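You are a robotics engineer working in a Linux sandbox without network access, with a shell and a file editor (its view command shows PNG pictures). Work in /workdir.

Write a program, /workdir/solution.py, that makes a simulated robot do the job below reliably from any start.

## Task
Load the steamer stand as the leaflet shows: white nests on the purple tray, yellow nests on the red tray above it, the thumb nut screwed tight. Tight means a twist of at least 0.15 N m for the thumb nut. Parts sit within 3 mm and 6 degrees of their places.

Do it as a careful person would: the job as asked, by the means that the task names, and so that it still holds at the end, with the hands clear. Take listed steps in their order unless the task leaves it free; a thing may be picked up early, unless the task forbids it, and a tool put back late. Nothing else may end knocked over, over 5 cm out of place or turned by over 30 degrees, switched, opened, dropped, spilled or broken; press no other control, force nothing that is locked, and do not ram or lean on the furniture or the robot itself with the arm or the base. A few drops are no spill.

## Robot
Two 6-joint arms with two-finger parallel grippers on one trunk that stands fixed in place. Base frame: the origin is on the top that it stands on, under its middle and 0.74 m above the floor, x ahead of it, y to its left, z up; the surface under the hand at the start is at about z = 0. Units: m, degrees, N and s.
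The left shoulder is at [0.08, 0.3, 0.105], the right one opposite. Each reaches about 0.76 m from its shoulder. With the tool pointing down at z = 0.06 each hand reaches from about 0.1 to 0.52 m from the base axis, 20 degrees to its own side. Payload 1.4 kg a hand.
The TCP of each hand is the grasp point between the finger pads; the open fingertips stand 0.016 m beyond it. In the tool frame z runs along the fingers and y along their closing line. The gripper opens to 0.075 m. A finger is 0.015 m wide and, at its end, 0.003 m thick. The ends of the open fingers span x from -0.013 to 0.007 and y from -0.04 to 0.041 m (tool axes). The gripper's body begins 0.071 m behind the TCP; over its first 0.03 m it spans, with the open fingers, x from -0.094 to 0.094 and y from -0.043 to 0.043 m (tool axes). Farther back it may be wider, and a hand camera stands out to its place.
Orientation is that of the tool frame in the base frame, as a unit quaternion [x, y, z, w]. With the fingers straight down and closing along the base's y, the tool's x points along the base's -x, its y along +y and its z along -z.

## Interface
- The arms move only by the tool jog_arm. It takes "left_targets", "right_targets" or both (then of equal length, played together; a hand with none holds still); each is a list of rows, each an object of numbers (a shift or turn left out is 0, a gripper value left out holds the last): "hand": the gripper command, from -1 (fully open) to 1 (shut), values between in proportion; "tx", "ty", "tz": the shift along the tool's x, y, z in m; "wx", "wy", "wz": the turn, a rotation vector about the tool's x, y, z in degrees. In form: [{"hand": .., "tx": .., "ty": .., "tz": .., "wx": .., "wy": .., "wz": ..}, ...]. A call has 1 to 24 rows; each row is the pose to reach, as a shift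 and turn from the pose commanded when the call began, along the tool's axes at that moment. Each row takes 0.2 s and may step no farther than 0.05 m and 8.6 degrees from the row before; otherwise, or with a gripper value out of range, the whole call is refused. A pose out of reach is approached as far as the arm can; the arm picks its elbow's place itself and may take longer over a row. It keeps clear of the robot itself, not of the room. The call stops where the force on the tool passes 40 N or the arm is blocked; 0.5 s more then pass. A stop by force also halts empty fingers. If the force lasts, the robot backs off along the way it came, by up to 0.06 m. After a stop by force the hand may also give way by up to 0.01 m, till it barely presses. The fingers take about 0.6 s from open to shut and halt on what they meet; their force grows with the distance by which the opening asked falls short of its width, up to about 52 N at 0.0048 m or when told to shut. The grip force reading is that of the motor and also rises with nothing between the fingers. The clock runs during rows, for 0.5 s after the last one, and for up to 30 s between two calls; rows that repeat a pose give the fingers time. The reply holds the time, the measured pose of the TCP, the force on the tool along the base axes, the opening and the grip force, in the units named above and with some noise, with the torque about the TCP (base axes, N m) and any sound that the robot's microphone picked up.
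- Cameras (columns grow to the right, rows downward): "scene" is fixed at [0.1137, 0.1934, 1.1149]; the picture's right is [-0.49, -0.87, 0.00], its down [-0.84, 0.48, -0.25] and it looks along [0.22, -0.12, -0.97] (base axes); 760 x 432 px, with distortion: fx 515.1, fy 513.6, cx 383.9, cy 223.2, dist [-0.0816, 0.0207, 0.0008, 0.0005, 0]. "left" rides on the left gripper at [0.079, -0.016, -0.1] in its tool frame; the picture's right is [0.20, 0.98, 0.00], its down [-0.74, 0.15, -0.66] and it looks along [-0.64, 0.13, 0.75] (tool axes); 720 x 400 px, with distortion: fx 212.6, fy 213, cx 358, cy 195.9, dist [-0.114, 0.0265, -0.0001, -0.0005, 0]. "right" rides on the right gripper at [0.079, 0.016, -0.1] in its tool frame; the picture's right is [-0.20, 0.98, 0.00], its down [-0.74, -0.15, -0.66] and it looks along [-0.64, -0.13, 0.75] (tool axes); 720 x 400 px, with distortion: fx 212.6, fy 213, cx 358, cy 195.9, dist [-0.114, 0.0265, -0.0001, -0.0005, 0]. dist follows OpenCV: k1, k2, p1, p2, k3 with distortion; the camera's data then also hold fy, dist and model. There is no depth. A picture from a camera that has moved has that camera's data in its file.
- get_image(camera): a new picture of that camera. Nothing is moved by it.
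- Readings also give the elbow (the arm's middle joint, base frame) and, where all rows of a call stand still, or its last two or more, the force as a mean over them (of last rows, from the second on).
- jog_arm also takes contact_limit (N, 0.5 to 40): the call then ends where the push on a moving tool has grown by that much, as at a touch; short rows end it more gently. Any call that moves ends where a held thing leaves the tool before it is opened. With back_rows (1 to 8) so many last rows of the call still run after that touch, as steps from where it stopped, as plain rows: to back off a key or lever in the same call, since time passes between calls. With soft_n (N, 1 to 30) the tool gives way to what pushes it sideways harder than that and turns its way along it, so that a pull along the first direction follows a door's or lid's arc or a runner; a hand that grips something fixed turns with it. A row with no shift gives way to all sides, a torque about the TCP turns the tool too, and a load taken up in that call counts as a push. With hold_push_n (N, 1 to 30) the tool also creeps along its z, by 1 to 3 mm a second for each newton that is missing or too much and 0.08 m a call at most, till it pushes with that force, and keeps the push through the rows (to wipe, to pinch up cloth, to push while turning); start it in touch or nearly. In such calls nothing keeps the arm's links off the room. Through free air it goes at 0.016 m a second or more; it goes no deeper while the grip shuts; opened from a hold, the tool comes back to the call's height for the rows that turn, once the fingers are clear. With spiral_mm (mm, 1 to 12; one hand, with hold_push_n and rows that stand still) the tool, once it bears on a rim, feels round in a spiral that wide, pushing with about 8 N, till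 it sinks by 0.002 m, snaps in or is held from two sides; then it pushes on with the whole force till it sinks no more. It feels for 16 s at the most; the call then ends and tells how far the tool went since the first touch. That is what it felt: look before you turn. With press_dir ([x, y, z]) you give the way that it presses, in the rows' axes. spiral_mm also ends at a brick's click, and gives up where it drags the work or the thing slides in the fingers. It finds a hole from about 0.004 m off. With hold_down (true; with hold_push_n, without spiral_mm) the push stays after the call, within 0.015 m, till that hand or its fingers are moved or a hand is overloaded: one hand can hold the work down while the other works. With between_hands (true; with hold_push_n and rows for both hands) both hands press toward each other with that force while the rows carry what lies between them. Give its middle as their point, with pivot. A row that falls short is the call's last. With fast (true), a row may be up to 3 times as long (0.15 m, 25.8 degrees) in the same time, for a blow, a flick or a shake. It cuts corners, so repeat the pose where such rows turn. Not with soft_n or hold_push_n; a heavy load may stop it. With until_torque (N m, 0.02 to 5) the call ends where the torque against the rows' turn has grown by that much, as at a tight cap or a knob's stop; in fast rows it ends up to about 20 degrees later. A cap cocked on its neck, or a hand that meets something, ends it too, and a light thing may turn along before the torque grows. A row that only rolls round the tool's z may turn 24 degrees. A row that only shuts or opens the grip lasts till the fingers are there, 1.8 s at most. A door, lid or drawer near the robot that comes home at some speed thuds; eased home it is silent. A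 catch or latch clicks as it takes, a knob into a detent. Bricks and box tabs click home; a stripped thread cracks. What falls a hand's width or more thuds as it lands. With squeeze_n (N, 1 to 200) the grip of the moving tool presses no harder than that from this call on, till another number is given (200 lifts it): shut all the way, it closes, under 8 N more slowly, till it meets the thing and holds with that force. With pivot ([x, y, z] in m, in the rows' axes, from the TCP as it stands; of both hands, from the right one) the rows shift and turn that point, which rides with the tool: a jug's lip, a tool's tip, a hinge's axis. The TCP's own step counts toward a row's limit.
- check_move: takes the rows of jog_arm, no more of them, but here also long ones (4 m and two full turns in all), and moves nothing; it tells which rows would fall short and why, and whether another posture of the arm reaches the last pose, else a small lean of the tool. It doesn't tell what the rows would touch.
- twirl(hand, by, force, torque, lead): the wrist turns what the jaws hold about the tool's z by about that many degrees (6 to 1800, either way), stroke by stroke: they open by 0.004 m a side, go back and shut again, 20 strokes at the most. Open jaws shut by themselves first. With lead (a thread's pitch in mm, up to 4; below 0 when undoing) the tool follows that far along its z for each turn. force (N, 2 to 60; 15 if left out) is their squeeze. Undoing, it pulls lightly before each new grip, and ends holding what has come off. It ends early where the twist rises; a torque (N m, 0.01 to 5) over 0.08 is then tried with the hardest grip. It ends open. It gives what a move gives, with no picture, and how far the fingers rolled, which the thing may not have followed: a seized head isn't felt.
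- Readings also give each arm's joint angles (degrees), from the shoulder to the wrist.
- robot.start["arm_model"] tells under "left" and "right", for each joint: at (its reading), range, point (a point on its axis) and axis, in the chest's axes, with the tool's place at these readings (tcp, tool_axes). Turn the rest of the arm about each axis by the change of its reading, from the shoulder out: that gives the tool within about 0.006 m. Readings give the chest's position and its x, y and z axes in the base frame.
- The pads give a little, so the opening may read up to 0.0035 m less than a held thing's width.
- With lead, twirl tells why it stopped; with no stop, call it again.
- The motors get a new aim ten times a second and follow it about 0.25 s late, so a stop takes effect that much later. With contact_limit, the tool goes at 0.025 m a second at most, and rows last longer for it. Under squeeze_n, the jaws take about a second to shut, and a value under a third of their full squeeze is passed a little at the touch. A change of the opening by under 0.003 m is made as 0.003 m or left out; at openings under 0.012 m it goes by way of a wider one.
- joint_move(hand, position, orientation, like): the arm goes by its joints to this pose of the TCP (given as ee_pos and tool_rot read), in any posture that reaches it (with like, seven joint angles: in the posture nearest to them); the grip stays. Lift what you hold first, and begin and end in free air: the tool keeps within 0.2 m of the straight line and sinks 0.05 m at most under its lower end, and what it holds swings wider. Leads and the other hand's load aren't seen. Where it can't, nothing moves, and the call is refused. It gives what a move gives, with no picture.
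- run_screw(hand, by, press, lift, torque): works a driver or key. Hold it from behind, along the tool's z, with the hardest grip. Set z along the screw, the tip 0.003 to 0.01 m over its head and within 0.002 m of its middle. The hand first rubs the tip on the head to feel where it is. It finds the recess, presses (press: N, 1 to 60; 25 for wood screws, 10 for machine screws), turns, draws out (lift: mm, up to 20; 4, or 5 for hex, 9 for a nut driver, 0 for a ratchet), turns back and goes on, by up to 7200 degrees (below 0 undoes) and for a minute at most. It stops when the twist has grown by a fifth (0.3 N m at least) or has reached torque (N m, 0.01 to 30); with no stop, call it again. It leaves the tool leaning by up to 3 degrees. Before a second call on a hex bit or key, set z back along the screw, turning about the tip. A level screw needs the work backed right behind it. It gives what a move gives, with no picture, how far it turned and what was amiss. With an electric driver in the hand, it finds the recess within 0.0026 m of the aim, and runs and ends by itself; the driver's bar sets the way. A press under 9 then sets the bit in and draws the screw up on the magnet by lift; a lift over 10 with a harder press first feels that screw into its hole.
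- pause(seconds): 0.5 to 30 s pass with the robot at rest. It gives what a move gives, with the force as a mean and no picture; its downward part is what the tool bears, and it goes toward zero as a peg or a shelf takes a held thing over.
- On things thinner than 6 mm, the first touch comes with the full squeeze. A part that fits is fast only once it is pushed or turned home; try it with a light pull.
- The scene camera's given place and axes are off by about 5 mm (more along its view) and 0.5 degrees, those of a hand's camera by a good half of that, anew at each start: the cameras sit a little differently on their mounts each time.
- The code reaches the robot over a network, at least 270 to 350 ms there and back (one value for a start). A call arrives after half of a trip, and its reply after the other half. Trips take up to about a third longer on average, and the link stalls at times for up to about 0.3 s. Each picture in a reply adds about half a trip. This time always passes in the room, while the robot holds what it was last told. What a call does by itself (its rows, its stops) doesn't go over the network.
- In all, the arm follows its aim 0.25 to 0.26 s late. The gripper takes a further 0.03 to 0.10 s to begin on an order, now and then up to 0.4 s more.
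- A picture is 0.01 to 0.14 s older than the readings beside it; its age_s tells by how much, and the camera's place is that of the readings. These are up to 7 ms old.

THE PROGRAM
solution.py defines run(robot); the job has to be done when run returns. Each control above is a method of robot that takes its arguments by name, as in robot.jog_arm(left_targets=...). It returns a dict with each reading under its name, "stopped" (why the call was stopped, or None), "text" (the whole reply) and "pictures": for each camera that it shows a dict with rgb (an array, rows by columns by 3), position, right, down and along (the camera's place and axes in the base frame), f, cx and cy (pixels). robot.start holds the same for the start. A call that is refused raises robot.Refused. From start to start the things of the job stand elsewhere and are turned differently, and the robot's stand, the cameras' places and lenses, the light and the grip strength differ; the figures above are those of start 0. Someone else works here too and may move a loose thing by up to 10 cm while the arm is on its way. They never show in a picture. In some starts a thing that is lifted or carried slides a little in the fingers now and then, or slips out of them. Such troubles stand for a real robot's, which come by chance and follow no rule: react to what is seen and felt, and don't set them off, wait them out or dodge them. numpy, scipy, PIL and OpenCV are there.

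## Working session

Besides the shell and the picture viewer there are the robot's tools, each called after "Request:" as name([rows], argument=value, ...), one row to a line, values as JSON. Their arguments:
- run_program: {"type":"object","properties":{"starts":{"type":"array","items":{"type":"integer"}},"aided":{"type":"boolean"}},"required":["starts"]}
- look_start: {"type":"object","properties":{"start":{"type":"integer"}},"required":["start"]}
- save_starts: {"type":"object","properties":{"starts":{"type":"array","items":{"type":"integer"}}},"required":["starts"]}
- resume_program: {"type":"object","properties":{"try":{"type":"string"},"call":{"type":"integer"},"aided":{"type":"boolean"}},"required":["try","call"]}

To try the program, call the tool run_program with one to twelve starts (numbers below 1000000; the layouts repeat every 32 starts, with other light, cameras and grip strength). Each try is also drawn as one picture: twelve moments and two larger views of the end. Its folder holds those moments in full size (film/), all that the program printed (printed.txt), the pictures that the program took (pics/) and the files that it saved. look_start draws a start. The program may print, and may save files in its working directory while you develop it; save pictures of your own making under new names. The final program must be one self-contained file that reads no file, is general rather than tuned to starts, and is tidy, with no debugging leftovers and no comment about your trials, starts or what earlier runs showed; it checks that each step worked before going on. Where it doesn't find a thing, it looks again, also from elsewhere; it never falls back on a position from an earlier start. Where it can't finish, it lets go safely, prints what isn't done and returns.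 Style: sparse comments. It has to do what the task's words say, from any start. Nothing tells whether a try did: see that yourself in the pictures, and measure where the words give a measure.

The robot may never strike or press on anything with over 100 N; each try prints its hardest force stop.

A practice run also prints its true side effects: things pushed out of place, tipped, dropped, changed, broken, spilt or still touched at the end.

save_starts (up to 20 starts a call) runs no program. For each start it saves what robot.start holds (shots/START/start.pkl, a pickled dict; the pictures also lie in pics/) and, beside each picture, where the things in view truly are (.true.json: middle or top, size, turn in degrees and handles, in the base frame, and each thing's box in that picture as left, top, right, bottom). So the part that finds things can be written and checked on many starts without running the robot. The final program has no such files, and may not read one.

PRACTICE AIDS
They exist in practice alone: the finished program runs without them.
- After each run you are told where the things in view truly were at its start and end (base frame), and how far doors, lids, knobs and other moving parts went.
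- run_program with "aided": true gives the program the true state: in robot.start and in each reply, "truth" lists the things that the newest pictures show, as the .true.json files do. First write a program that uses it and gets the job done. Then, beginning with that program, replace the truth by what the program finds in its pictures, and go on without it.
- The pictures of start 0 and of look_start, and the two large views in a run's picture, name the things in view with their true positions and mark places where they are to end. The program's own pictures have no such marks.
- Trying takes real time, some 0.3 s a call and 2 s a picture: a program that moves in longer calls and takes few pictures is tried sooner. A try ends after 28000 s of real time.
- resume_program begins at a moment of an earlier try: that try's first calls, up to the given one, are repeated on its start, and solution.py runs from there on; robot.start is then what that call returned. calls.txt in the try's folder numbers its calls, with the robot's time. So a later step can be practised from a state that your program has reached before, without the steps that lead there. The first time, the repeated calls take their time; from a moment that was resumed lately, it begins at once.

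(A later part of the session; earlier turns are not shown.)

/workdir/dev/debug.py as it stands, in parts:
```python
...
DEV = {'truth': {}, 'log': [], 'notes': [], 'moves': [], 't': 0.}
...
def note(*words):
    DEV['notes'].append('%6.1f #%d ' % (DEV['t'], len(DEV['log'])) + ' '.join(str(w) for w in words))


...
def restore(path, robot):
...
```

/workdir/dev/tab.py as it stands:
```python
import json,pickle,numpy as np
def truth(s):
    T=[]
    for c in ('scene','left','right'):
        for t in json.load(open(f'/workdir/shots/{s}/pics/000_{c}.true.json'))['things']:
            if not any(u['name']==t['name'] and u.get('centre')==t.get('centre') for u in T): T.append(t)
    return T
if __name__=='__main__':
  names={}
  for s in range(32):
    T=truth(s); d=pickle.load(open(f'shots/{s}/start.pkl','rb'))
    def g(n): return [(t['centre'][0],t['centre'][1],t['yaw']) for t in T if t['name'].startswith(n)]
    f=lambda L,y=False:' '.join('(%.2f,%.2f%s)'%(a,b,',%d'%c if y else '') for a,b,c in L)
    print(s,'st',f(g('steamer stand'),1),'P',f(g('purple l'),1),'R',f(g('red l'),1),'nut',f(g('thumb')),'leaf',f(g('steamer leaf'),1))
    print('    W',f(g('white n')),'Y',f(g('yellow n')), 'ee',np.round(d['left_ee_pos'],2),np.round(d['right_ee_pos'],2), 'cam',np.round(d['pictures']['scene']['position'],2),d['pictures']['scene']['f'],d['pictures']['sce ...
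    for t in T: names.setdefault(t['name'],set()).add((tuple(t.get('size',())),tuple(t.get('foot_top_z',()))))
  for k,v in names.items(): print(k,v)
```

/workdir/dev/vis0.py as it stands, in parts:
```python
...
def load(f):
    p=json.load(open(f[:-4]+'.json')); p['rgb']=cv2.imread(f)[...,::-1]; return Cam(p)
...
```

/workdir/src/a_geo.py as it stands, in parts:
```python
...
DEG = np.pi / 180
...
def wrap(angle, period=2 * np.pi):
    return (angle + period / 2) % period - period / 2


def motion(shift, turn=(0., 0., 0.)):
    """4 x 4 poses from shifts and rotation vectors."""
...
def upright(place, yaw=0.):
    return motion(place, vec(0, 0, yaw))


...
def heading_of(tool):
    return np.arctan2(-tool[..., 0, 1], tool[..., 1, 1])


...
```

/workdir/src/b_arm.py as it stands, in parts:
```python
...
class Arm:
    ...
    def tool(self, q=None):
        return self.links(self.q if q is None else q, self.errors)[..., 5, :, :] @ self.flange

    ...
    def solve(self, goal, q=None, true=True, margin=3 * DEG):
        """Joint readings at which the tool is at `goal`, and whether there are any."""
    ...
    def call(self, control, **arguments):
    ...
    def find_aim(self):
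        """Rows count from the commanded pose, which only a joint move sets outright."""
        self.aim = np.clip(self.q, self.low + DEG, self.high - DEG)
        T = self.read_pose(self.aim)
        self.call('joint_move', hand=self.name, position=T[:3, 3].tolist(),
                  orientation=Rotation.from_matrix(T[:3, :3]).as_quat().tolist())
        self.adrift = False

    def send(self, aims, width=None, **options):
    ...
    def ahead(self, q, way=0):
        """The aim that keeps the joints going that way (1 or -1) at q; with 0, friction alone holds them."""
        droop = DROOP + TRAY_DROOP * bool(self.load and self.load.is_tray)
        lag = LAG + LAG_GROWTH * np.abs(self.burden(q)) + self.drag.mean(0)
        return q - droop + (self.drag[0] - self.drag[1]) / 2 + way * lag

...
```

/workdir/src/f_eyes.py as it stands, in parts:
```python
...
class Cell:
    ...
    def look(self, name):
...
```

```bash
cd /workdir && cat src/g_plan.py src/h_hands.py
```

```text
# ---------------------------------------------------------------- choosing grips

PAD = np.array([0, 0, .008])
TILTS, TURNS = np.arange(-10, 51, 5) * DEG, np.arange(36) * 10 * DEG
HOVER = .04
# Height of the pads on each kind of part, its width there, and the squeeze (N).
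GRIPS = {**dict.fromkeys(('purple', 'red'), (.042, 2 * HUB_R, 30)), 'nut': (.016, 2 * NUT_R, 10),
         **dict.fromkeys(('white', 'yellow'), (.0152, 2 * NEST_R, 5))}


def grip_pose(kind, turn, tilt):
    """The tool's pose in the frame of the part that it holds."""
    return tool_pose(GRIPS[kind][0] * UP, turn, tilt) @ motion(-PAD)


class Seat:
    """A place for a part: on another part (`base`), or on the table. It is neared from `lift` above."""

    def __init__(self, base, offset, lift=HOVER):
        self.base, self.offset, self.lift = base, offset, lift
        self.height = offset[2, 3] + (base.seat.height if base and base.seat else 0)

    @property
    def pose(self):
        return self.offset if self.base is None else self.base.pose @ self.offset


class Planner(Cell):
    """Which arm takes which part, how, and to where."""

    def rate(self, arm, T, lift, width, without):
        """Cost of each tool pose and of the way down to it from `lift` above."""
        cost = np.full(T.shape[:-2], np.inf)
        out = T[..., :3, 3] - arm.base
        roll = wrap(heading_of(T) - bearing_of(out))
        use = (np.abs(roll) < 125 * DEG) & (norm(out) < .7)
        if not use.any():
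            return cost
        low, reached = arm.solve(T[use])
        high, also = arm.solve(raised(T[use], lift), low)
        use[use] = reached = reached & also
        if not use.any():
            return cost
        Q = np.linspace(low[reached], high[reached], 3)
        gap = self.room.clearance(arm, Q, width, without=without, table=.015, alone=True).min(0)
        tight = np.where(gap > .002, ((.02 - gap).clip(0) / .008) ** 2, np.inf)
        cramped = (1 - np.minimum(Q - arm.low, arm.high - Q).min((0, 2)) / (12 * DEG)).clip(0) ** 2
        stretched = ((50 * DEG - Q[..., 2].min(0)).clip(0) / (12 * DEG)) ** 2
        cost[use] = tight + 2 * cramped + stretched + (roll[use] / (110 * DEG)) ** 2 + 5 * (1 + T[use][:, 2, 2])
        return cost

    def pick_costs(self, arm, part, pose):
        T = pose @ grip_pose(part.kind, TURNS, TILTS[:, None])
        return self.rate(arm, T, HOVER, WIDE_OPEN, [part] + self.under(pose))

    def under(self, pose):
        return [self.top(), self.all_of('stand')[0]] if pose[2, 3] > DISC_Z - .005 else []

    def place_costs(self, arm, kind, seat, grips):
        return self.rate(arm, seat.pose @ grips, seat.lift, GRIPS[kind][1] + .008, self.under(seat.pose))

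    def seat_costs(self, arm, kind, seat):
        """For each grip (tilt, turn), the cost of the best way to bring the part to its seat."""
        costs = self.place_costs(arm, kind, seat, grip_pose(kind, TURNS, TILTS[:, None]))
        ways = 4 if kind in ('purple', 'red') and seat.base else len(TURNS)
        return np.tile(costs.reshape(len(TILTS), ways, -1).min(1), ways)

    def table_seats(self, part, between):
        """Free places on the table for this part, those nearest to the point `between` first."""
        x, y = grid(np.arange(.16, .5, .02), np.arange(self.span[0] + part.radius, self.span[1] - part.radius, .02))
        spots = vec(x, y, 0)
        gap = np.minimum(looked_up(self.room.clutter, spots), self.room.leaflet_gap(spots) - .05)
        for other in self.parts:
            if other is not part:
                gap = np.minimum(gap, norm((spots - other.place)[:, :2]) - other.radius - .015 * (other.kind == 'stand'))
        for arm in self.arms.values():
            gap = np.minimum(gap, norm(spots - arm.base) - .08)
        gap -= part.radius
        cost = np.where(gap > .008, norm(spots - between) + 5 * (.04 - gap).clip(0), np.inf)
        seats = []
        while len(seats) < 12 and np.isfinite(cost.min()):
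            seats.append(Seat(None, upright(spots[cost.argmin()])))
            cost[norm(spots - spots[cost.argmin()]) < .05] = np.inf
        return seats

    def plan(self, parts, seats):
        """The next move as (arm, part, grip, seat). Its seat is on the table if the part must change hands or grip."""
        arms, kind = list(self.arms.values()), parts[0].kind
        picks = np.array([[self.pick_costs(arm, part, part.pose) for arm in arms] for part in parts])
        places = np.array([[self.seat_costs(arm, kind, seat) for arm in arms] for seat in seats])
        direct = picks[:, None] + places
        relayed = picks.min((1, 2, 3))[:, None] + places.min((1, 2, 3)) + 6
        costs = np.minimum(direct.min((2, 3, 4)), relayed)
        pairs = zip(*linear_sum_assignment(np.minimum(costs, 1e3)))
        i, j = min(pairs, key=lambda pair: costs[pair] - .9 * min(50, places[pair[1]].min()))
        note('plan', kind, np.round(direct.min((2, 3, 4)), 1).tolist(), np.round(relayed, 1).tolist(), i, j)  #D
        part, seat, table = parts[i], seats[j], direct[i, j]
        if table.min() > relayed[i, j]:
            best = table.min()
            middle = np.mean([arms[costs.min((1, 2)).argmin()].base for costs in (picks[i], places[j])], 0) + [.26, 0, 0]
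            for spot_seat in self.table_seats(part, middle):
                there = picks[i] + [self.seat_costs(arm, kind, spot_seat) for arm in arms]
                onward = min((self.pick_costs(arm, part, spot_seat.pose) + places[j, k]).min() for k, arm in enumerate(arms))
                if there.min() + onward + 2 < best:
                    best, seat, table = there.min() + onward + 2, spot_seat, there
                if best < relayed[i, j] + 2:
                    break
        if not np.isfinite(table.min()):
            raise Trouble(f'no way to bring the {NAMES[kind]} to its place')
        k, tilt, turn = np.unravel_index(table.argmin(), table.shape)
        note('chosen', arms[k].name, 'tilt %.0f' % (TILTS[tilt] / DEG), 'cost %.1f' % table.min(), part.place, '->', seat.pose[:3, 3])  #D
        return arms[k], part, grip_pose(kind, TURNS[turn], TILTS[tilt]), seat

    def seats_for(self, kind):
        """The seats of this kind that are still empty."""
        top = self.top()
        if kind in ('white', 'yellow'):
            taken = [part.seat.offset[:3, 3] for part in self.stack if part.kind == kind]
            return [Seat(top, upright(pocket + (FLOOR_Z + .0007) * UP), .035) for pocket in pockets(np.eye(4))
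                    if all(norm((pocket - place)[:2]) > .01 for place in taken)]
        seat = Seat(top, upright((TRAY_H if top.is_tray else DISC_Z) * UP, top.square))
        seat.lift = STUD_Z + .012 - seat.height
        return [seat]


# ---------------------------------------------------------------- picking and placing

SEARCH = .0013 * np.sqrt(np.arange(8))[:, None] * polar(2.4 * np.arange(8))


class Moved(Trouble):
    """A part is not where it was."""


class Unseen(Trouble):
    """A part does not show where it should."""


class Handler(Planner):
    """Picking up, carrying and setting down."""

    def confirm(self, arm, part, within):
        """Measure the part with the hand's camera; it must be within so much of where it was."""
        view = self.look(arm.name)
        off = self.measure(view, part)
        if off is None and part.mark:
            glimpse = self.match(view, part, part.pose, (3, 2, 2), .3)
            if glimpse and norm((view.pose @ glimpse.pose - part.pose)[:2, 3]) < .003:
                return view
        if off is None:
            raise Unseen(f'the {NAMES[part.kind]} is not to be seen')
        if off > within:
            raise Moved(f'the {NAMES[part.kind]} has moved')
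        return view

    def posture(self, arm, goal):
        q, reached = arm.solve(goal, margin=DEG)
        if not reached:
            raise OutOfReach(f'the {arm.name} arm cannot reach there')
        return q

    def approach(self, arm, part, offset, width=None):
        """Bring the tool to `offset` from the part, with a look at it before the last stretch."""
        self.park(self.other(arm))
        self.travel(arm, self.posture(arm, part.pose @ offset), width, short=.07)
        view = self.look(arm.name)
        if self.in_sight(view, part, .35) and (self.measure(view, part) or 0) > .02:
            raise Moved(f'the {NAMES[part.kind]} has moved')
        self.travel(arm, self.posture(arm, part.pose @ offset), width)
        return self.confirm(arm, part, .02)

    def find_hold(self, arm, view):
        """Measure how the part lies in the hand: the fingers centre it, and it may slide down or swivel."""
        part = arm.load
        loose = [.003, .003, .003, 4 * DEG, 4 * DEG, .1 if part.is_tray else .001]
        for spread in [loose] if part.is_tray else [[.0001, .003, .002, .2 * DEG, .2 * DEG, .001], loose]:
            fits = [view.fit(part.kind, raised(view.pose @ arm.hold, -slide), np.array(spread), (5, 3, 2, 2), self.covers(part))
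                    for slide in (0, .004, .008)]
            fit = max(fits, key=lambda fit: fit.found - 3 * fits.index(fit))
            change = twist(inverse(arm.hold) @ fit.pose)  #D
            note('hold', part.kind, [f.found for f in fits], fit.sought, change[:3] * 1000, change[3:] / DEG)  #D
            if fit.good(.5, 20):
                arm.hold = fit.pose
                self.update()
                note('   held', against_truth(self, part), 'lean %.1f' % (lean_of(part.pose) / DEG), 'pad', apply(inverse(part.held), PAD) * 1000)  #D
                return True
        return False

    def check_hold(self, arm, view):
        if not self.find_hold(arm, view) and (arm.load.kind != 'nut' or abs(arm.width - 2 * NUT_R) > .003):
            raise Trouble(f'the {NAMES[arm.load.kind]} is not seen in the hand')

    def pick(self, arm, part, grip):
        _, width, squeeze = GRIPS[part.kind]
        try:
            self.approach(arm, part, raised(grip, HOVER), WIDE_OPEN)
        except Unseen:
            self.parts.remove(part)
            self.false_alarms.append((part.kind, part.place))
            raise
        arm.glide(raised(part.pose @ grip, .018))
        self.confirm(arm, part, .006)
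        arm.glide(part.pose @ grip)
        self.confirm(arm, part, .004)
        arm.settle(part.pose @ grip, PAD, (.0015, .0012, 2 * DEG), tries=4)
        for _ in range(3):
            arm.grip(0, squeeze)
            if arm.width < width + .002:
                break
        note('gripped', part.kind, 'width %.1f' % (arm.width * 1000), arm.reply[arm.name + '_grip_force'])  #D
        if abs(arm.width - width) > .005:
            raise Trouble(f'the fingers missed the {NAMES[part.kind]}')
        if not part.is_tray:
            part.pose = part.pose @ upright(np.zeros(3), heading_of(arm.tool()) - yaw_of(part.pose))
        held = inverse(arm.tool()) @ part.pose
        held[1, 3] -= apply(held, GRIPS[part.kind][0] * UP)[1]
        arm.load, arm.hold, part.mark, part.stray = part, inverse(arm.lens()) @ held, None, False
        arm.glide(raised(arm.tool(), HOVER - .005))
        self.check_hold(arm, self.look(arm.name))

    def best_turn(self, arm, seat):
        """The turn on its seat at which the held part is best set down."""
        part = arm.load
        turns = upright(np.zeros(3), TURNS[::9] if part.is_tray and seat.base else np.arange(0, 360, 5) * DEG)
        costs = self.place_costs(arm, part.kind, seat, turns @ inverse(part.held))
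        if not np.isfinite(costs.min()):
            raise Trouble(f'the {NAMES[part.kind]} cannot be set down from this grip')
        return turns[costs.argmin()]

    def let_go(self, arm, rise):
        part = arm.load
        self.update()
        arm.grip(GRIPS[part.kind][1] + .009)
        arm.load, part.held = None, None
        arm.glide(raised(arm.tool(), rise))

    def lower(self, arm, seat):
        """Lower the held part with the shoulder alone, until it rests. Gives how far over its seat that is."""
        part = arm.load
        for _ in range(3):
            arm.glide_shoulder(arm.lowered(arm.q, part.held[:3, 3], seat.height - .0015)[1])
            self.update()
            if part.place[2] < seat.height + .0012:
                break
        note('lowered', (part.place - seat.pose[:3, 3]) * 1000, arm.reply[arm.name + '_ft_force'])  #D
        return part.place[2] - seat.height

    def start_on_stud(self, arm, goal):
        """Line the held part up with the stud and lower it. Gives whether it went over the tip."""
        part = arm.load
        arm.settle(goal, part.held[:3, 3], (.0005, .001, 2 * DEG), hovering=True)
        arm.glide_shoulder(arm.lowered(arm.q, part.held[:3, 3], STUD_Z - .009)[1])
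        self.check_hold(arm, self.look(arm.name))
        note('on stud', (part.place - (goal @ part.held)[:3, 3]) * 1000, arm.reply[arm.name + '_ft_force'])  #D
        return part.place[2] < STUD_Z - .0035

    def set_down(self, arm, seat):
        """Put the held part on the table."""
        part = arm.load
        spot_pose = seat.pose @ self.best_turn(arm, seat)
        self.park(self.other(arm))
        self.travel(arm, self.posture(arm, raised(spot_pose @ inverse(part.held), HOVER)))
        self.check_hold(arm, self.look(arm.name))
        arm.glide(raised(spot_pose @ inverse(part.held), .008))
        rests_high = self.lower(arm, seat) > .004
        self.let_go(arm, HOVER)
        part.pose, part.stray = upright(part.place * [1, 1, rests_high], yaw_of(part.pose)), rests_high
        self.confirm(arm, part, .02)

    def seat_nest(self, arm, seat):
        nest, tray = arm.load, seat.base
        turn = self.best_turn(arm, seat)
        tray.mark = None
        view = self.approach(arm, tray, raised(seat.offset @ turn @ inverse(nest.held), seat.lift - .005))
        self.check_hold(arm, view)
        for _ in range(3):
            arm.hover(seat.pose @ turn @ inverse(nest.held), .011)
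            self.check_hold(arm, self.confirm(arm, tray, .006))
            arm.settle(seat.pose @ turn @ inverse(nest.held), nest.held[:3, 3], (.0005, .001, 2 * DEG), hovering=True)
            if self.lower(arm, seat) < .002 and norm((nest.place - seat.pose[:3, 3])[:2]) < .0018:
                break
        self.let_go(arm, .035)
        nest.seat = seat
        self.stack.append(nest)
        self.audit(self.confirm(arm, tray, .01), [nest])

    def audit(self, view, nests):
        """Nests that the view shows to be out of their rings count as loose again."""
        for nest in nests:
            fit = view.fit(nest.kind, nest.pose, np.array([.004, .004, .0003, .5 * DEG, .5 * DEG, .001]), (6, 4, 2, 2), self.covers(nest))
            seen = view.pose @ fit.pose
            note('NEST', fit.found, fit.sought, (seen - nest.pose)[:3, 3] * 1000, 'lean %.1f' % (lean_of(seen) / DEG), against_truth(self, nest), against_truth(self, self.top()))  #D
            if fit.good(.7, 55) and norm((seen - nest.pose)[:2, 3]) > .003:
                self.stack.remove(nest)
                nest.pose, nest.seat, nest.stray = seen, None, True

    def study_stand(self, arm):
        """Measure the stand from several sides, and the turn of its square post."""
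        stand, votes = self.top(), []
        self.park(self.other(arm))
        stand.mark, bearings = None, []
        for _ in range(6):
            q = self.viewpoints(arm, stand.place + .05 * UP, .15, .24)
            if not len(q):
                continue
            sides = bearing_of(arm.eye(q)[:, :3, 3] - stand.place)
            new = np.abs(wrap(sides[:, None] - np.array(bearings), np.pi / 2)).min(1, initial=25 * DEG)
            steep = unit(arm.eye(q)[:, :3, 3] - stand.place)[:, 2]
            best = (new / (25 * DEG) - .3 * np.abs(q - arm.q).max(1) + (8 if stand.is_tray else -1) * steep).argmax()
            self.travel(arm, q[best], WIDE_OPEN)
            arm.rest()
            view = self.look(arm.name)
            off = self.measure(view, stand)
            if off is None:
                continue
            if off > .008:
                votes, bearings = [], []
            bearings.append(sides[best])
            if stand.is_tray:
                self.audit(view, [part for part in self.stack if part.seat.base is stand])
            else:
                votes.append(post_votes(view, stand.place))
                note('votes', votes[-1].argmax(), '%.1f' % np.ptp(votes[-1]))  #D
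            if len(bearings) == (2 if stand.is_tray else 3):
                if votes:
                    stand.square = POST_YAWS[sum(votes).argmax()] - yaw_of(stand.pose)
                    note('stand', against_truth(self, stand), 'square %.0f' % (stand.square / DEG))  #D
                return
        raise Trouble('the stand is not to be seen')

    def watch(self, arm, part):
        """Have this hand look whether a part is still in its place, where the other hand cannot see it."""
        for _ in range(4):
            q = self.viewpoints(arm, part.place + .02 * UP, .26, .42)
            if not len(q):
                continue
            self.travel(arm, q[(np.abs(q - arm.q).max(1) + 6 * arm.eye(q)[:, 2, 3]).argmin()], WIDE_OPEN)
            arm.rest()
            try:
                return self.confirm(arm, part, .007)
            except Unseen:
                pass
        raise Unseen(f'the {NAMES[part.kind]} is not to be seen')

    def seat_tray(self, arm, seat):
        tray = arm.load
        turn = self.best_turn(arm, seat)

        def goal(height, yaw=0., aside=np.zeros(3)):
            return motion(aside) @ raised(seat.pose @ turn @ upright(np.zeros(3), yaw) @ inverse(tray.held), height - seat.height)

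        def sinks_to(height, yaw=0.):
            arm.glide(goal(height, yaw), .03, free=False)
            self.check_hold(arm, self.look(arm.name))
            note('down', '%.3f' % height, '%.0f' % (yaw / DEG), twist(inverse(goal(height) @ tray.held) @ tray.pose) * np.repeat([1000, 1 / DEG], 3), arm.reply[arm.name + '_ft_force'], against_truth(self, seat.base))  #D
            return tray.place[2] < height + .004

        def turned():
            return wrap(yaw_of(tray.pose) - yaw_of(seat.pose @ turn))

        self.travel(arm, self.posture(arm, goal(STUD_Z + .012)))
        self.watch(self.other(arm), seat.base)
        for aside in 1.5 * SEARCH[:5]:
            self.check_hold(arm, self.look(arm.name))
            arm.hover(goal(STUD_Z - .001, 0, aside), .009)
            if self.start_on_stud(arm, goal(STUD_Z - .001, 0, aside)):
                break
        else:
            raise Trouble(f'the {NAMES[tray.kind]} does not go over the stud')
        if not any(sinks_to(POST_Z - .012, yaw * DEG) or tray.place[2] < POST_Z - .004
                   for yaw in (0, 4, -4, 9, -9, 15, -15, 22, -22)):
            raise Trouble(f'the {NAMES[tray.kind]} does not go onto the post')
        entry, stops = turned(), []
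        for way in (7 * DEG, -7 * DEG):
            sinks_to(POST_Z - .018, entry + way)
            stops.append(turned())
        yaw = np.mean(stops)
        for height in np.linspace(POST_Z - .018, seat.height, 3)[1:]:
            if not any(sinks_to(height - .001, yaw + wiggle * DEG) for wiggle in (0, 3, -3, 0)):
                raise Trouble(f'the {NAMES[tray.kind]} sticks on the post')
        self.let_go(arm, STUD_Z - seat.height - .02)
        seat.offset, tray.seat, seat.base.mark = seat.offset @ turn @ upright(np.zeros(3), yaw), seat, None
        self.stack.append(tray)
        tray.pose = seat.pose
        self.confirm(arm, tray, .02)
```

```bash
cd /workdir && cat src/i_nut.py src/j_job.py dev/debug.py dev/x2.py dev/x3.py dev/build.py; ls runs dev
```

```text
# ---------------------------------------------------------------- the thumb nut

class Screwer(Handler):
    """The arms cannot point straight down at the stud, so a tilted hand swings round it, stroke by stroke."""

    def seat_nut(self, arm, seat):
        nut, tray = arm.load, seat.base
        turn = self.best_turn(arm, seat)

        def goal(height, aside=np.zeros(3)):
            return motion(aside) @ raised(seat.pose @ turn @ inverse(nut.held), height - seat.height)

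        tray.mark = None
        self.check_hold(arm, self.approach(arm, tray, inverse(tray.pose) @ goal(STUD_Z + .018)))
        for aside in SEARCH:
            arm.hover(goal(STUD_Z - .001, aside), .008)
            self.check_hold(arm, self.confirm(arm, tray, .005))
            if self.start_on_stud(arm, goal(STUD_Z - .001, aside)):
                break
        else:
            raise Trouble('the thumb nut does not go over the stud')
        arm.glide(goal(THREAD_Z - .002), .02, free=False)
        arm.rest()
        self.let_go(arm, .002)
        seat.offset, nut.seat = raised(seat.offset, THREAD_Z - seat.height), seat
        self.stack.append(nut)
        self.nut_gap(self.confirm(arm, tray, .005))

    def nut_gap(self, view):
        """How far the nut stands above the red tray's hub."""
        nut = self.stack[-1]
        fit = view.fit('nut', nut.pose, np.array([.0007, .0007, .003, DEG, DEG, .001]), (4, 3, 2, 2))
        if fit.good(.5, 20):
            nut.seat.offset[2, 3] = (inverse(nut.seat.base.pose) @ view.pose @ fit.pose)[2, 3]
            self.update()
        note('gap', fit.found, fit.sought, '%.2f' % ((nut.seat.offset[2, 3] - TRAY_H) * 1000), against_truth(self, nut), against_truth(self, self.top()))  #D
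        return nut.seat.offset[2, 3] - TRAY_H

    def best_swing(self):
        """The arm, tilt and first heading that give the longest clockwise stroke, and its angle."""
        nut, best = self.stack[-1], (0,)
        for arm in self.arms.values():
            headings = bearing_of(nut.place - arm.base) + np.arange(80, -81, -5) * DEG
            tilts = TILTS[TILTS > 17 * DEG]
            T = upright(nut.place) @ grip_pose('nut', headings, tilts[:, None])
            fine = self.rate(arm, T, .004, .06, [nut, self.top()]) < 1.6 + 5 * (1 - np.cos(tilts[:, None]))
            for tilt, row in zip(tilts, fine):
                ends = np.flatnonzero(np.diff(np.r_[0, row, 0])).reshape(-1, 2)
                for first, last in ends:
                    angle = headings[first] - headings[last - 1]
                    if angle - tilt + np.pi > best[0]:
                        best = angle - tilt + np.pi, arm, tilt, headings[first], angle
        note('swing', best[1].name, np.array(best[2:]) / DEG)  #D
        if len(best) == 1 or best[4] < 30 * DEG:
            raise Trouble('no hand can turn the thumb nut')
        return best[1:]

    def swing(self, arm, start, angle, speed, **options):
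        """Turn the tool from the pose `start` round the stud."""
        axis = self.stack[-1].place
        turns = upright(axis, np.linspace(0, angle, 3 + int(abs(angle) / (2 * DEG)))) @ motion(-axis)
        path, reached = arm.solve(turns @ start, margin=DEG)
        if not reached.all():
            raise OutOfReach(f'the {arm.name} arm cannot swing round the stud')
        arm.follow(path, speed, **options)

    def tighten(self):
        nut, tray = self.stack[-1], self.top()
        arm, tilt, heading, angle = self.best_swing()
        width = 2 * NUT_R + .02

        def grasp(turn=0.):
            return upright(nut.place) @ grip_pose('nut', heading + turn, tilt)

        for hand in self.arms.values():
            if norm(hand.tool()[:3, 3] - nut.place) < .03:
                hand.glide(raised(hand.tool(), .02), width=width)
        self.approach(arm, tray, inverse(tray.pose) @ raised(grasp(-angle / 2), .02), width)
        arm.glide(grasp(-angle / 2))
        self.swing(arm, grasp(-angle / 2), angle / 2, .22)
        for stroke in range(30):
            gap = self.nut_gap(self.confirm(arm, tray, .006))
            arm.settle(grasp(), PAD, (.0015, .002, 2 * DEG), tries=2)
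            arm.grip(0, 15)
            note('stroke', stroke, 'width %.1f' % (arm.width * 1000), arm.reply[arm.name + '_moment'])  #D
            before = heading_of(arm.tool())
            try:
                self.swing(arm, raised(arm.tool(), -.002), -angle, .2, free=False, until_torque=.25)
            except Trouble as trouble:
                note('STOP', trouble, arm.reply['text'][:600])  #D
                note('turned %.0f' % (wrap(heading_of(arm.tool()) - before) / DEG), arm.reply[arm.name + '_moment'], arm.reply[arm.name + '_ft_force'])  #D
                self.nut_gap(self.confirm(arm, tray, .006))
                return
            note('turned %.0f' % (wrap(heading_of(arm.tool()) - before) / DEG), arm.reply[arm.name + '_moment'], arm.reply[arm.name + '_ft_force'])  #D
            arm.grip(width)
            self.nut_gap(self.confirm(arm, tray, .006))
            self.swing(arm, grasp(-angle), angle, .22)


# ---------------------------------------------------------------- the job

ORDER = ('purple', 'white', 'red', 'yellow', 'nut')


class Job(Screwer):
    """The steps in the leaflet's order, each tried again when it goes wrong."""

    def left_to_do(self):
        return [kind for kind in ORDER if sum(part.kind == kind for part in self.stack) < WANTED[kind]]

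    def persist(self, step, tries=8):
        for attempt in range(tries):
            try:
                if attempt:
                    self.recover()
                return step()
            except Trouble as trouble:
                print(f'{trouble}; trying again' if attempt < tries - 1 else trouble)
                note('TROUBLE', trouble, traceback.format_exc().splitlines()[-7:-2:2])  #D
        raise Trouble('too much went wrong')

    def still_holds(self, arm):
        part = arm.load
        if part is not None and arm.width < GRIPS[part.kind][1] - .005:
            print(f'the {NAMES[part.kind]} has slipped out of the hand')
            self.parts.remove(part)
            self.fallen.add(part.kind)
            arm.load = None
        return arm.load is not None

    def back_off(self, arm):
        """After a trouble, draw the hand straight up from whatever it is near."""
        if arm.adrift:
            arm.call('pause', seconds=1.)
            arm.find_aim()
        self.update()
        holds, place = self.still_holds(arm), arm.tool()[:3, 3]
        rise = .04 * (place[2] < .19 and self.room.clearance(arm, arm.q[None])[0] < .02)
        if holds and arm.load.is_tray and norm((place - self.top().place)[:2]) < .03:
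            rise = STUD_Z + .012 - arm.load.place[2]
        if not holds and arm.width < WIDE_OPEN - .02:
            arm.grip(arm.width + .012)
        if rise > .003:
            try:
                arm.glide(raised(arm.tool(), rise), .04, free=False)
            except OutOfReach:
                arm.glide_shoulder(arm.lowered(arm.q, np.zeros(3), place[2] + rise)[1])

    def recover(self):
        """Get both hands empty and clear, and see how things stand."""
        for arm in self.arms.values():
            self.back_off(arm)
        for arm in self.arms.values():
            if arm.load is not None:
                self.put_aside(arm)
        self.take_stock()

    def put_aside(self, arm):
        part = arm.load
        self.find_hold(arm, self.look(arm.name))
        for seat in self.table_seats(part, part.home):
            grips = upright(np.zeros(3), TURNS) @ inverse(part.held)
            if np.isfinite(self.place_costs(arm, part.kind, seat, grips).min()):
                return self.set_down(arm, seat)
        raise Trouble(f'there is no place to put the {NAMES[part.kind]} down')

    def get_ready(self):
        self.search(['stand', 'purple', 'red'])
        view = self.take_stock()
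        self.room.chart(view)
        for tray in self.all_of('purple') + self.all_of('red'):
            self.measure(view, tray)
        for arm in self.arms.values():
            self.calibrate(arm)
            self.park(arm)
        self.take_stock()

    def choose(self, kind):
        self.search(['stand', kind])
        for _ in range(4):
            arm, part, grip, seat = self.plan(self.loose(kind), self.seats_for(kind))
            if seat.base and part.is_tray:
                self.study_stand(arm)
                if self.left_to_do()[0] != kind:
                    raise Trouble('a nest is out of its ring')
                arm, part, grip, seat = self.plan(self.loose(kind), self.seats_for(kind))
            try:
                part.home = part.place * [1, 1, 0]
                self.pick(arm, part, grip)
                return arm, seat
            except (Moved, OutOfReach):
                if arm.load is not None:
                    raise
                self.back_off(arm)
        raise Trouble(f'the {NAMES[kind]} keeps moving')

    def advance(self):
        """Bring the next part to its seat, or to where the other hand can take it."""
        arm, seat = self.choose(self.left_to_do()[0])
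        if seat.base is None:
            self.set_down(arm, seat)
        elif arm.load.is_tray:
            self.seat_tray(arm, seat)
        else:
            put = self.seat_nut if arm.load.kind == 'nut' else self.seat_nest
            try:
                put(arm, seat)
            except Moved:
                self.back_off(arm)
                if arm.load is not None:
                    put(arm, seat)


# ---- development only
import pickle, time, os, sys, traceback
np.set_printoptions(suppress=True, linewidth=200, precision=2)
DEV = {'truth': {}, 'log': [], 'notes': [], 'moves': [], 't': 0.}
TRUE_NAMES = {'white': 'white n', 'yellow': 'yellow n', 'nut': 'thumb', 'stand': 'steamer stand', 'purple': 'purple l', 'red': 'red l'}


def note(*words):
    DEV['notes'].append('%6.1f #%d ' % (DEV['t'], len(DEV['log'])) + ' '.join(str(w) for w in words))


def true_of(kind, place):
    L = [t for t in DEV['truth'].get('now', []) if t['name'].startswith(TRUE_NAMES[kind])]
    return min(L, key=lambda t: norm(np.array(t['centre'])[:2] - place[:2])) if L else None


def against_truth(cell, part):
    t = true_of(part.kind, part.place)
    if t is None:
        return ''
    h = SHAPES[part.kind][-1][1] / 2
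    return 'TRUE %s err %s yaw %.0f/%.0f tilt %s' % (t['centre'], (apply(part.pose, h * UP) - t['centre']) * 1000, t['yaw'], yaw_of(part.pose) / DEG, t.get('tilt'))


class Spy:
    def __init__(self, robot):
        self.inner, self.start, self.Refused = robot, robot.start, robot.Refused

    def __getattr__(self, name):
        if name.startswith('__') or name == 'inner':

        def call(**k):
            r = getattr(self.inner, name)(**k)
            DEV['t'] = r.get('t', DEV['t'])
            if r.get('truth'):
                DEV['truth']['now'] = r['truth']
            slim = dict(r)
            if r.get('pictures'):
                slim['pictures'] = {c: {**p, 'rgb': cv2.imencode('.png', p['rgb'])[1]} for c, p in r['pictures'].items()}
            DEV['log'].append((name, k, slim))
            extra = {a: b for a, b in r.items() if not a.startswith(('left_', 'right_', 'chest', 'left joints', 'right joints')) and a not in ('text', 'truth', 'pictures', 't', 'taken') and b}
            if extra:
                note('  !', name, extra)
            return r
        return call


def checkpoint(cell, name):
    robots = cell.robot
    cell.robot = None
    for arm in cell.arms.values():
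        arm.robot = None
    pickle.dump(dump_state(cell), open('state_%s.pkl' % name, 'wb'))
    cell.robot = robots
    for arm in cell.arms.values():
        arm.robot = robots
    note('CHECKPOINT', name, 'after call', len(DEV['log']))


class Keeper(pickle.Pickler):
    def reducer_override(self, obj):
        if isinstance(obj, type) and globals().get(obj.__name__) is obj and obj.__name__ in KEPT:
            return (eval, ('__import__("builtins").KEPT_CLASSES["%s"]' % obj.__name__,))
        return NotImplemented


KEPT = ('Screwer', 'Planner', 'Handler', 'Seat', 'Arm', 'Cell', 'Job', 'Part', 'Mark', 'Survey', 'Room', 'View', 'Fit')


def dump_state(cell):
    import io
    f = io.BytesIO()
    Keeper(f).dump(cell)
    return f.getvalue()


def restore(path, robot):
    import builtins
    builtins.KEPT_CLASSES = {k: globals().get(k) for k in KEPT}
    cell = pickle.loads(pickle.load(open(path, 'rb')))
    cell.robot = robot
    for arm in cell.arms.values():
        arm.robot = robot
    return cell


def spied(body):
    def run(robot):
        spy = Spy(robot)
        try:
            body(spy)
        except BaseException:
            note(traceback.format_exc())
            print(traceback.format_exc()[-200:])
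        open('notes.txt', 'w').write('\n'.join(DEV['notes']) + '\n')
        pickle.dump(DEV['moves'], open('moves.pkl', 'wb'))
        pickle.dump((robot.start, DEV['log']), open('log.pkl', 'wb'))
    return run
def run(robot):
    c = Job(robot)
    c.rise()
    c.persist(c.get_ready, 3)
    checkpoint(c, 'calibrated')
    for _ in range(20):
        if not c.left_to_do():
            break
        kind = c.left_to_do()[0]
        c.persist(c.advance, 4)
        if kind not in c.left_to_do():
            checkpoint(c, kind)
def run(robot):
    c = restore('/workdir/runs/016_start27/state_nut.pkl', robot)
    for arm in c.arms.values():
        arm.adrift = True
        arm.find_aim()
    c.tighten()
import glob,sys,re
src=''.join(open(f).read() for f in sorted(glob.glob('/workdir/src/[a-y]_*.py')))
if sys.argv[1]=='final':
    src=''.join(l for l in src.splitlines(True) if not l.rstrip().endswith('#D'))
else:
    src+=open('/workdir/dev/debug.py').read()
    if sys.argv[1]!='dev': src+='\n\n'+open(sys.argv[1]).read()
    src+='\n\nrun = spied(run)\n'
open('/workdir/solution.py','w').write(src); compile(src,'solution.py','exec')
dev:
base.py
build.py
debug.py
kin.py
lib.py
m1.png
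m2.png
m3.png
m4.png
mont.py
pics.py
sub.py
t1.py
t10.py
t11.py
t12.py
t13.py
t14.py
t2.pkl
t2.py
t3.py
t4.pkl
t4.py
t5.py
t6.py
t7.py
t8.pkl
t8.py
t9.py
tab.py
trayfit0.py
u1.py
u2.py
u3.py
u4.py
u5.py
u6.py
u7.py
u8.py
v1.py
v2.py
v3.py
views.pkl
vis0.py
w1.pkl
w1.py
w2.py
w3.py
x1.py
x2.py
x3.py

runs:
002_start1
004_start20
005_start20
006_start3
007_start3
008_start15
008_start27
008_start3
008_start30
009_start25
010_start14
010_start3
011_start14
011_start20
011_start27
011_start3
012_start14
012_start27
012_start3
012_start8
013_start15
013_start27
013_start3
013_start8
014_start27
015_start27
016_start27
017_start27
```

```bash
cd /workdir && ls runs/017_start27 && cat runs/017_start27/printed.txt; tail -40 runs/017_start27/notes.txt | cut -c1-900; tail -12 runs/017_start27/calls.txt | cut -c1-300
```

```text
calls.txt
film
film.png
log.pkl
moves.pkl
notes.txt
pics
printed.txt
solution.py
1084.3 #131 match left red 53 62 [-0.07 -0.11  0.12] [-0.02 -0.04 -0.01] True
1084.3 #131 measured left red off 0.1 sightings 35 TRUE [0.269, 0.004, 0.107] err [ 1.53 -0.12  0.2 ] yaw -99/170 tilt 0
1084.3 #131 gap 69 77 -0.19 TRUE [0.268, 0.004, 0.145] err [ 2.65 -0.02 -0.98] yaw 106/170 tilt 0 TRUE [0.269, 0.004, 0.107] err [ 1.53 -0.12  0.2 ] yaw -99/170 tilt 0
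1092.7 #134 match left red 60 62 [ 0.1   0.21 -0.08] [ 0.14  0.01 -0.06] True
1092.7 #134 measured left red off 0.2 sightings 36 TRUE [0.269, 0.004, 0.107] err [ 1.52 -0.12  0.2 ] yaw -99/170 tilt 0
1092.7 #134 gap 84 90 -0.96 TRUE [0.268, 0.004, 0.145] err [ 2.64 -0.02 -1.76] yaw 106/170 tilt 0 TRUE [0.269, 0.004, 0.107] err [ 1.52 -0.12  0.2 ] yaw -99/170 tilt 0
1092.7 #134    settle [-0.04 -0.74 -0.47 -0.01 -0.05  0.  ]
1095.7 #135 stroke 15 width 33.3 [-0.05, -0.03, 0.02]
1104.4 #137 turned -130 [-0.19, -0.14, 0.0] [-0.2, 0.0, 0.3]
1105.6 #139 match left red 55 62 [-0.31 -0.36  0.15] [ 0.17 -0.02  0.07] True
1105.6 #139 measured left red off 0.5 sightings 37 TRUE [0.269, 0.004, 0.107] err [ 1.52 -0.11  0.2 ] yaw -99/170 tilt 0
1105.6 #139 gap 64 77 -0.91 TRUE [0.268, 0.004, 0.144] err [ 2.65 -0.   -0.71] yaw -23/170 tilt 0 TRUE [0.269, 0.004, 0.107] err [ 1.52 -0.11  0.2 ] yaw -99/170 tilt 0
1113.9 #142 match left red 60 62 [-0.06  0.07  0.03] [ 0.23  0.06 -0.07] True
1113.9 #142 measured left red off 0.1 sightings 38 TRUE [0.269, 0.004, 0.107] err [ 1.52 -0.11  0.2 ] yaw -99/170 tilt 0
1113.9 #142 gap 78 90 -1.19 TRUE [0.268, 0.004, 0.144] err [ 2.65  0.   -0.99] yaw -23/170 tilt 0 TRUE [0.269, 0.004, 0.107] err [ 1.52 -0.11  0.2 ] yaw -99/170 tilt 0
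1113.9 #142    settle [-0.18 -0.51 -0.36  0.    0.02 -0.02]
1116.9 #143 stroke 16 width 33.1 [-0.15, -0.06, -0.02]
1125.5 #145   ! jog_arm {'stopped': 'stopped in row 9 (left hand): the torque grew by the amount asked; the commanded pose is now the measured one', 'stopped in row 9 (left hand)': 'the torque grew by the amount asked; the commanded pose is now the measured one'}
1125.5 #145 STOP the left arm stopped: stopped in row 9 (left hand): the torque grew by the amount asked; the commanded pose is now the measured one t: 1125.5
left_ee_pos: [0.2705, 0.0176, 0.1564]
left_tool_rot: [0.725, 0.667, -0.151, 0.088]
left_ft_force: [0.7, -0.2, 0.2]
left_moment: [-0.01, -0.07, -0.24]
left_width: 0.0329
left_grip_force: 12.2
left_joint angles: [50.1, 14.7, 0.0, 80.1, 74.0, 73.2, -42.9]
left_elbow: [0.116, 0.233, 0.36]
right_ee_pos: [0.046, -0.5289, 0.2737]
right_tool_rot: [0.697, 0.655, -0.224, 0.188]
right_ft_force: [0.2, 0.2, -0.1]
right_moment: [-0.01, -0.02, 0.02]
right_width: 0.0749
right_grip_force: 0.0
right_joint angles: [-91.5, -20.9, 0.0, 89.4, 77.6, 93.0, 1.1]
right_elbow: [0.062, -0.2261, 0.3521]
left joi
1125.5 #145 turned -111 [-0.01, -0.07, -0.24] [0.7, -0.2, 0.2]
1125.5 #146 match left red 59 60 [-0.15  0.18 -0.2 ] [-0.08  0.03  0.16] True
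1125.5 #146 measured left red off 0.2 sightings 39 TRUE [0.269, 0.004, 0.107] err [ 1.51 -0.11  0.2 ] yaw -99/170 tilt 0
1125.5 #146 gap 56 71 -1.15 TRUE [0.268, 0.004, 0.144] err [ 2.64 -0.   -0.96] yaw -126/170 tilt 0 TRUE [0.269, 0.004, 0.107] err [ 1.51 -0.11  0.2 ] yaw -99/170 tilt 0
532 1095.7 s jog_arm
533 1100.5 s jog_arm
534 1104.4 s jog_arm
535 1105.6 s jog_arm
536 1105.9 s get_image
537 1110.1 s jog_arm
538 1113.9 s jog_arm
539 1114.2 s get_image
540 1116.9 s jog_arm
541 1121.8 s jog_arm
542 1125.5 s jog_arm
543 1125.9 s get_image
```

```bash
cd /workdir && cat dev/lib.py dev/sub.py dev/pics.py dev/w3.py dev/v2.py; python - <<'E'
import pickle
s,log=pickle.load(open('runs/017_start27/log.pkl','rb'))
for i,(n,k,r) in enumerate(log):
    if i>len(log)-22:
        print(i+1,n,{a:(len(b) if isinstance(b,list) else b) for a,b in k.items()},r.get('t'),r.get('left_moment'),r.get('right_moment'),r.get('left_ft_force'),r.get('right_ft_force'),r.get('left_width'),r.get('right_width'),r.get('stopped'))
print(log[-2][2]['text'])
E
```

```text
import glob,pickle,json,sys,time
for f in sorted(glob.glob('/workdir/src/[a-y]_*.py')): exec(compile(open(f).read(),f,'exec'))
exec(open('/workdir/dev/debug.py').read())
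class Fake:
    def __init__(s,start): s.start=start
def overlay(view,curves,box=None,k=3,pad=12,flip=None):
    im=cv2.resize(view.rgb[...,::-1].clip(0,255).astype(np.uint8),None,fx=k,fy=k,interpolation=cv2.INTER_CUBIC)
    U=[view.pixels(P) for P in curves]
    for uv in U:
        for u in uv: cv2.circle(im,tuple(np.round((u+.5)*k-.5).astype(int).tolist()),1,(0,255,0),-1)
    if box is None: U=np.vstack(U); box=np.r_[U.min(0)-pad,U.max(0)+pad]
    b=(np.clip(box,0,2000)*k).astype(int); im=im[b[1]:b[3],b[0]:b[2]]
    return cv2.rotate(im,cv2.ROTATE_180) if view.name!='scene' and im.size else im
def sheet(ims,out='/workdir/dev/m1.png',cols=4,size=(400,300)):
    M=np.zeros((-(-len(ims)//cols)*size[1],cols*size[0],3),np.uint8)
    for n,im in enumerate(ims):
        if not im.size: continue
        s=min(size[0]/im.shape[1],size[1]/im.shape[0]); im=cv2.resize(im,(max(1,int(im.shape[1]*s)),max(1,int(im.shape[0]*s))),interpolation=cv2.INTER_AREA if s<1 else cv2.INTER_CUBIC)
        M[n//cols*size[1]:,n%cols*size[0]:][:im.shape[0],:im.shape[1]]=im
    cv2.imwrite(out,M)
def edgepts(view,edges,T): return apply(T,edges(apply(inverse(T),view.pose[:3,3]))[0])
def loadviews(f='/workdir/dev/views.pkl'):
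    for s,d,t,w in pickle.load(open(f,'rb')):
        v=View.__new__(View); v.__dict__=d; yield s,v,t,w
def sub(f,a,b):
    f='/workdir/src/'+f if '/' not in f else f
    s=open(f).read(); assert s.count(a)==1,(f,s.count(a),a); open(f,'w').write(s.replace(a,b))
def between(f,a,b,new):
    f='/workdir/src/'+f if '/' not in f else f
    s=open(f).read(); i=s.index(a); j=s.index(b,i) if b else len(s); open(f,'w').write(s[:i]+new+s[j:])
import pickle,sys,cv2,numpy as np
# usage: pics.py run:call run:call ...   (call = #n of notes)
ims=[];L={}
for a in sys.argv[1:]:
    r,n=a.split(':')
    if r not in L: L[r]=pickle.load(open(f'/workdir/runs/{r}/log.pkl','rb'))[1]
    for n in n.split(','):
        name,k,rep=L[r][int(n)-1]
        cam=k['camera']; im=cv2.imdecode(rep['pictures'][cam]['rgb'],1)[...,::-1]
        if cam!='scene': im=cv2.rotate(im,cv2.ROTATE_180)[:,110:610]
        im=cv2.resize(im,(500,400)) if cam!='scene' else cv2.copyMakeBorder(cv2.resize(im,(500,284),interpolation=cv2.INTER_AREA),0,116,0,0,0)
        im=im.copy(); cv2.putText(im,f'{r} #{n}',(5,20),0,.6,(0,255,0),2); ims.append(im)
while len(ims)%3: ims.append(0*ims[0])
cv2.imwrite('/workdir/dev/m1.png',np.vstack([np.hstack(ims[i:i+3]) for i in range(0,len(ims),3)]))
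import pickle,sys,numpy as np
np.set_printoptions(suppress=True,precision=2,linewidth=200)
DEG=np.pi/180
r=sys.argv[1]; a,b=map(int,sys.argv[2:4])
for n,name,q0,aims,q1,load,drag,who in pickle.load(open(f'/workdir/runs/{r}/moves.pkl','rb')):
    if a<=n<=b: print(n,who,len(aims),'q',q1/DEG,'aim-q0',(aims[-min(2,len(aims))]-q0)/DEG,'moved',(q1-q0)/DEG,'drag',drag.ravel()/DEG if who=='follow' else '')
exec(open('/workdir/dev/lib.py').read())
sys.path.insert(0,'/workdir/dev')
from tab import truth
for s in map(int,sys.argv[1:]):
    st=pickle.load(open(f'/workdir/shots/{s}/start.pkl','rb'))
    c=Planner(Fake(st)); T=truth(s)
    for k,n in TRUE_NAMES.items():
        for t in T:
            if t['name'].startswith(n) and not any(norm(p.place[:2]-t['centre'][:2])<.005 for p in c.parts): c.parts.append(Part(k,upright([*t['centre'][:2],0],t['yaw']*DEG)))
    v=View('scene',st['pictures']['scene'],np.zeros(6),c.survey.scene)
    for arm in c.arms.values():
        arm.q=arm.solve(motion(st[arm.name+'_ee_pos'],Rotation.from_quat(st[arm.name+'_tool_rot']).as_rotvec()))[0]
        ce,r=arm.spheres(arm.q); v.cover(ce,r+.025); v.cover(arm.base + vec(0, np.linspace(-.08, .08, 5), 0), [.05] * 5)
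    v.rgb*=v.wood_gains().astype(np.float32); c.room.chart(v)
    out=[]; t0=time.time(); n=0
    try:
      for kind in ('purple','white','red','yellow','nut'):
        while c.loose(kind):
            arm,part,grip,seat=c.plan(c.loose(kind),c.seats_for(kind)); n+=1
            tilt=np.arcsin(-grip[2,0])/DEG
            out.append('%s:%s%d(%s)%s'%(kind[0],arm.name[0].upper(),round(tilt),DEV['notes'][-1].split('cost ')[1].split()[0],'' if seat.base else '>T'))
            part.pose=seat.pose
            if seat.base: part.seat=seat; c.stack.append(part)
            if n>25: raise Trouble('loop')
    except Trouble as e: out.append(str(e))
    print(s,' '.join(out),'%.1fs'%(time.time()-t0),flush=True)
126 get_image {'camera': 'left'} None None None None None None None None
127 jog_arm {'left_targets': 1, 'squeeze_n': 15} 1074.0 [-0.03, -0.03, 0.02] [-0.02, 0.03, 0.0] [-0.2, 0.2, 0.7] [-0.1, 0.9, 0.2] 0.0333 0.0749 None
128 jog_arm {'left_targets': 16, 'until_torque': 0.25} 1079.2 [0.02, 0.01, 0.0] [-0.01, 0.02, 0.02] [0.0, -0.4, -0.6] [-0.5, 0.5, -0.1] 0.0333 0.0749 None
129 jog_arm {'left_targets': 15, 'until_torque': 0.25} 1083.1 [-0.14, -0.12, -0.02] [-0.02, 0.01, -0.02] [-2.7, 2.9, -0.4] [0.2, -0.4, -0.8] 0.0333 0.0749 None
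130 jog_arm {'left_targets': 1} 1084.3 [0.0, -0.03, 0.03] [0.0, 0.03, 0.0] [-0.2, -0.2, 0.1] [-0.1, -0.1, -0.4] 0.0543 0.0749 None
131 get_image {'camera': 'left'} None None None None None None None None
132 jog_arm {'left_targets': 15} 1088.8 [-0.01, -0.04, 0.03] [0.0, 0.04, -0.01] [-1.3, 2.2, -2.5] [-0.6, 0.2, -0.5] 0.0543 0.0749 None
133 jog_arm {'left_targets': 15} 1092.7 [0.01, 0.01, -0.01] [0.01, 0.02, 0.02] [0.7, -1.3, 1.0] [0.6, 0.7, 0.1] 0.0543 0.0749 None
134 get_image {'camera': 'left'} None None None None None None None None
135 jog_arm {'left_targets': 1, 'squeeze_n': 15} 1095.7 [-0.05, -0.03, 0.02] [-0.06, 0.01, 0.0] [0.2, 0.4, 0.9] [0.1, 0.2, 0.2] 0.0333 0.0749 None
136 jog_arm {'left_targets': 16, 'until_torque': 0.25} 1100.5 [0.05, -0.08, -0.02] [-0.03, -0.01, 0.0] [1.3, -0.7, 1.9] [1.0, 0.5, -0.5] 0.0333 0.0749 None
137 jog_arm {'left_targets': 15, 'until_torque': 0.25} 1104.4 [-0.19, -0.14, 0.0] [-0.02, 0.0, -0.03] [-0.2, 0.0, 0.3] [-0.5, -0.2, -0.2] 0.0333 0.0749 None
138 jog_arm {'left_targets': 1} 1105.6 [0.01, -0.06, 0.0] [0.0, 0.03, -0.04] [-0.7, -0.6, -1.2] [-0.6, -0.7, -1.3] 0.0541 0.0749 None
139 get_image {'camera': 'left'} None None None None None None None None
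140 jog_arm {'left_targets': 15} 1110.1 [-0.04, 0.01, 0.01] [0.01, 0.0, -0.03] [-1.2, 1.0, -1.1] [1.2, -0.5, 0.6] 0.0541 0.0749 None
141 jog_arm {'left_targets': 15} 1113.9 [-0.01, 0.01, 0.0] [-0.02, 0.03, -0.01] [-0.2, -0.2, -0.1] [0.1, -0.7, 0.5] 0.0541 0.0749 None
142 get_image {'camera': 'left'} None None None None None None None None
143 jog_arm {'left_targets': 1, 'squeeze_n': 15} 1116.9 [-0.15, -0.06, -0.02] [-0.02, -0.01, -0.02] [-0.1, 0.3, 0.7] [0.5, 0.2, -0.2] 0.0331 0.0749 None
144 jog_arm {'left_targets': 16, 'until_torque': 0.25} 1121.8 [-0.06, 0.11, -0.01] [0.03, -0.01, -0.03] [0.7, 0.1, 1.1] [-0.4, 0.0, -0.1] 0.0331 0.0749 None
145 jog_arm {'left_targets': 15, 'until_torque': 0.25} 1125.5 [-0.01, -0.07, -0.24] [-0.01, -0.02, 0.02] [0.7, -0.2, 0.2] [0.2, 0.2, -0.1] 0.0329 0.0749 stopped in row 9 (left hand): the torque grew by the amount asked; the commanded pose is now the measured one
146 get_image {'camera': 'left'} None None None None None None None None
t: 1125.5
left_ee_pos: [0.2705, 0.0176, 0.1564]
left_tool_rot: [0.725, 0.667, -0.151, 0.088]
left_ft_force: [0.7, -0.2, 0.2]
left_moment: [-0.01, -0.07, -0.24]
left_width: 0.0329
left_grip_force: 12.2
left_joint angles: [50.1, 14.7, 0.0, 80.1, 74.0, 73.2, -42.9]
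left_elbow: [0.116, 0.233, 0.36]
right_ee_pos: [0.046, -0.5289, 0.2737]
right_tool_rot: [0.697, 0.655, -0.224, 0.188]
right_ft_force: [0.2, 0.2, -0.1]
right_moment: [-0.01, -0.02, 0.02]
right_width: 0.0749
right_grip_force: 0.0
right_joint angles: [-91.5, -20.9, 0.0, 89.4, 77.6, 93.0, 1.1]
right_elbow: [0.062, -0.2261, 0.3521]
left joints allow a turn about the tool's z of: [70.0, -170.0]
chest position: [0.0002, 0.0, 0.1051]
chest axes: [[1.0, 0.0, 0.0], [0.0, 1.0, 0.0], [0.0, 0.0, 1.0]]
stopped in row 9 (left hand): the torque grew by the amount asked; the commanded pose is now the measured one
```

```bash
cd /workdir && cat > dev/x4.py <<'E'
def run(robot):
    c = restore('/workdir/runs/016_start27/state_nut.pkl', robot)
    for arm in c.arms.values():
        arm.call('pause', seconds=.5)
    arm = c.arms['left']
    arm.find_aim()
    nut = c.stack[-1]
    def tr():
        T = {t['name'][:6]: t for t in DEV['truth']['now']}
        return [(k, T[k]['yaw'], T[k]['centre']) for k in T if k.startswith(('thumb', 'red', 'steame'))]
    start = arm.tool()
    axis = nut.place
    h0 = heading_of(start)
    qs = arm.solve(upright(axis, -np.arange(1, 26) * 2.5 * DEG) @ motion(-axis) @ start, margin=DEG)[0]
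    prev = arm.q
    for i, q in enumerate(qs):
        way = np.sign(q - prev) * (np.abs(q - prev) > .05 * DEG); prev = q
        try:
            arm.send([arm.ahead(q, way)] * 4)
        except Trouble as e:
            note('stop', e); break
        r = arm.reply
        c.look('left')
        note(i, 'cmd %.1f' % (-2.5 * (i + 1)), 'turned %.1f' % (wrap(heading_of(arm.tool()) - h0) / DEG), r['left_moment'], r['left_ft_force'], r['left_width'], tr())
E
python dev/build.py dev/x4.py
```

```text
(no output)
```

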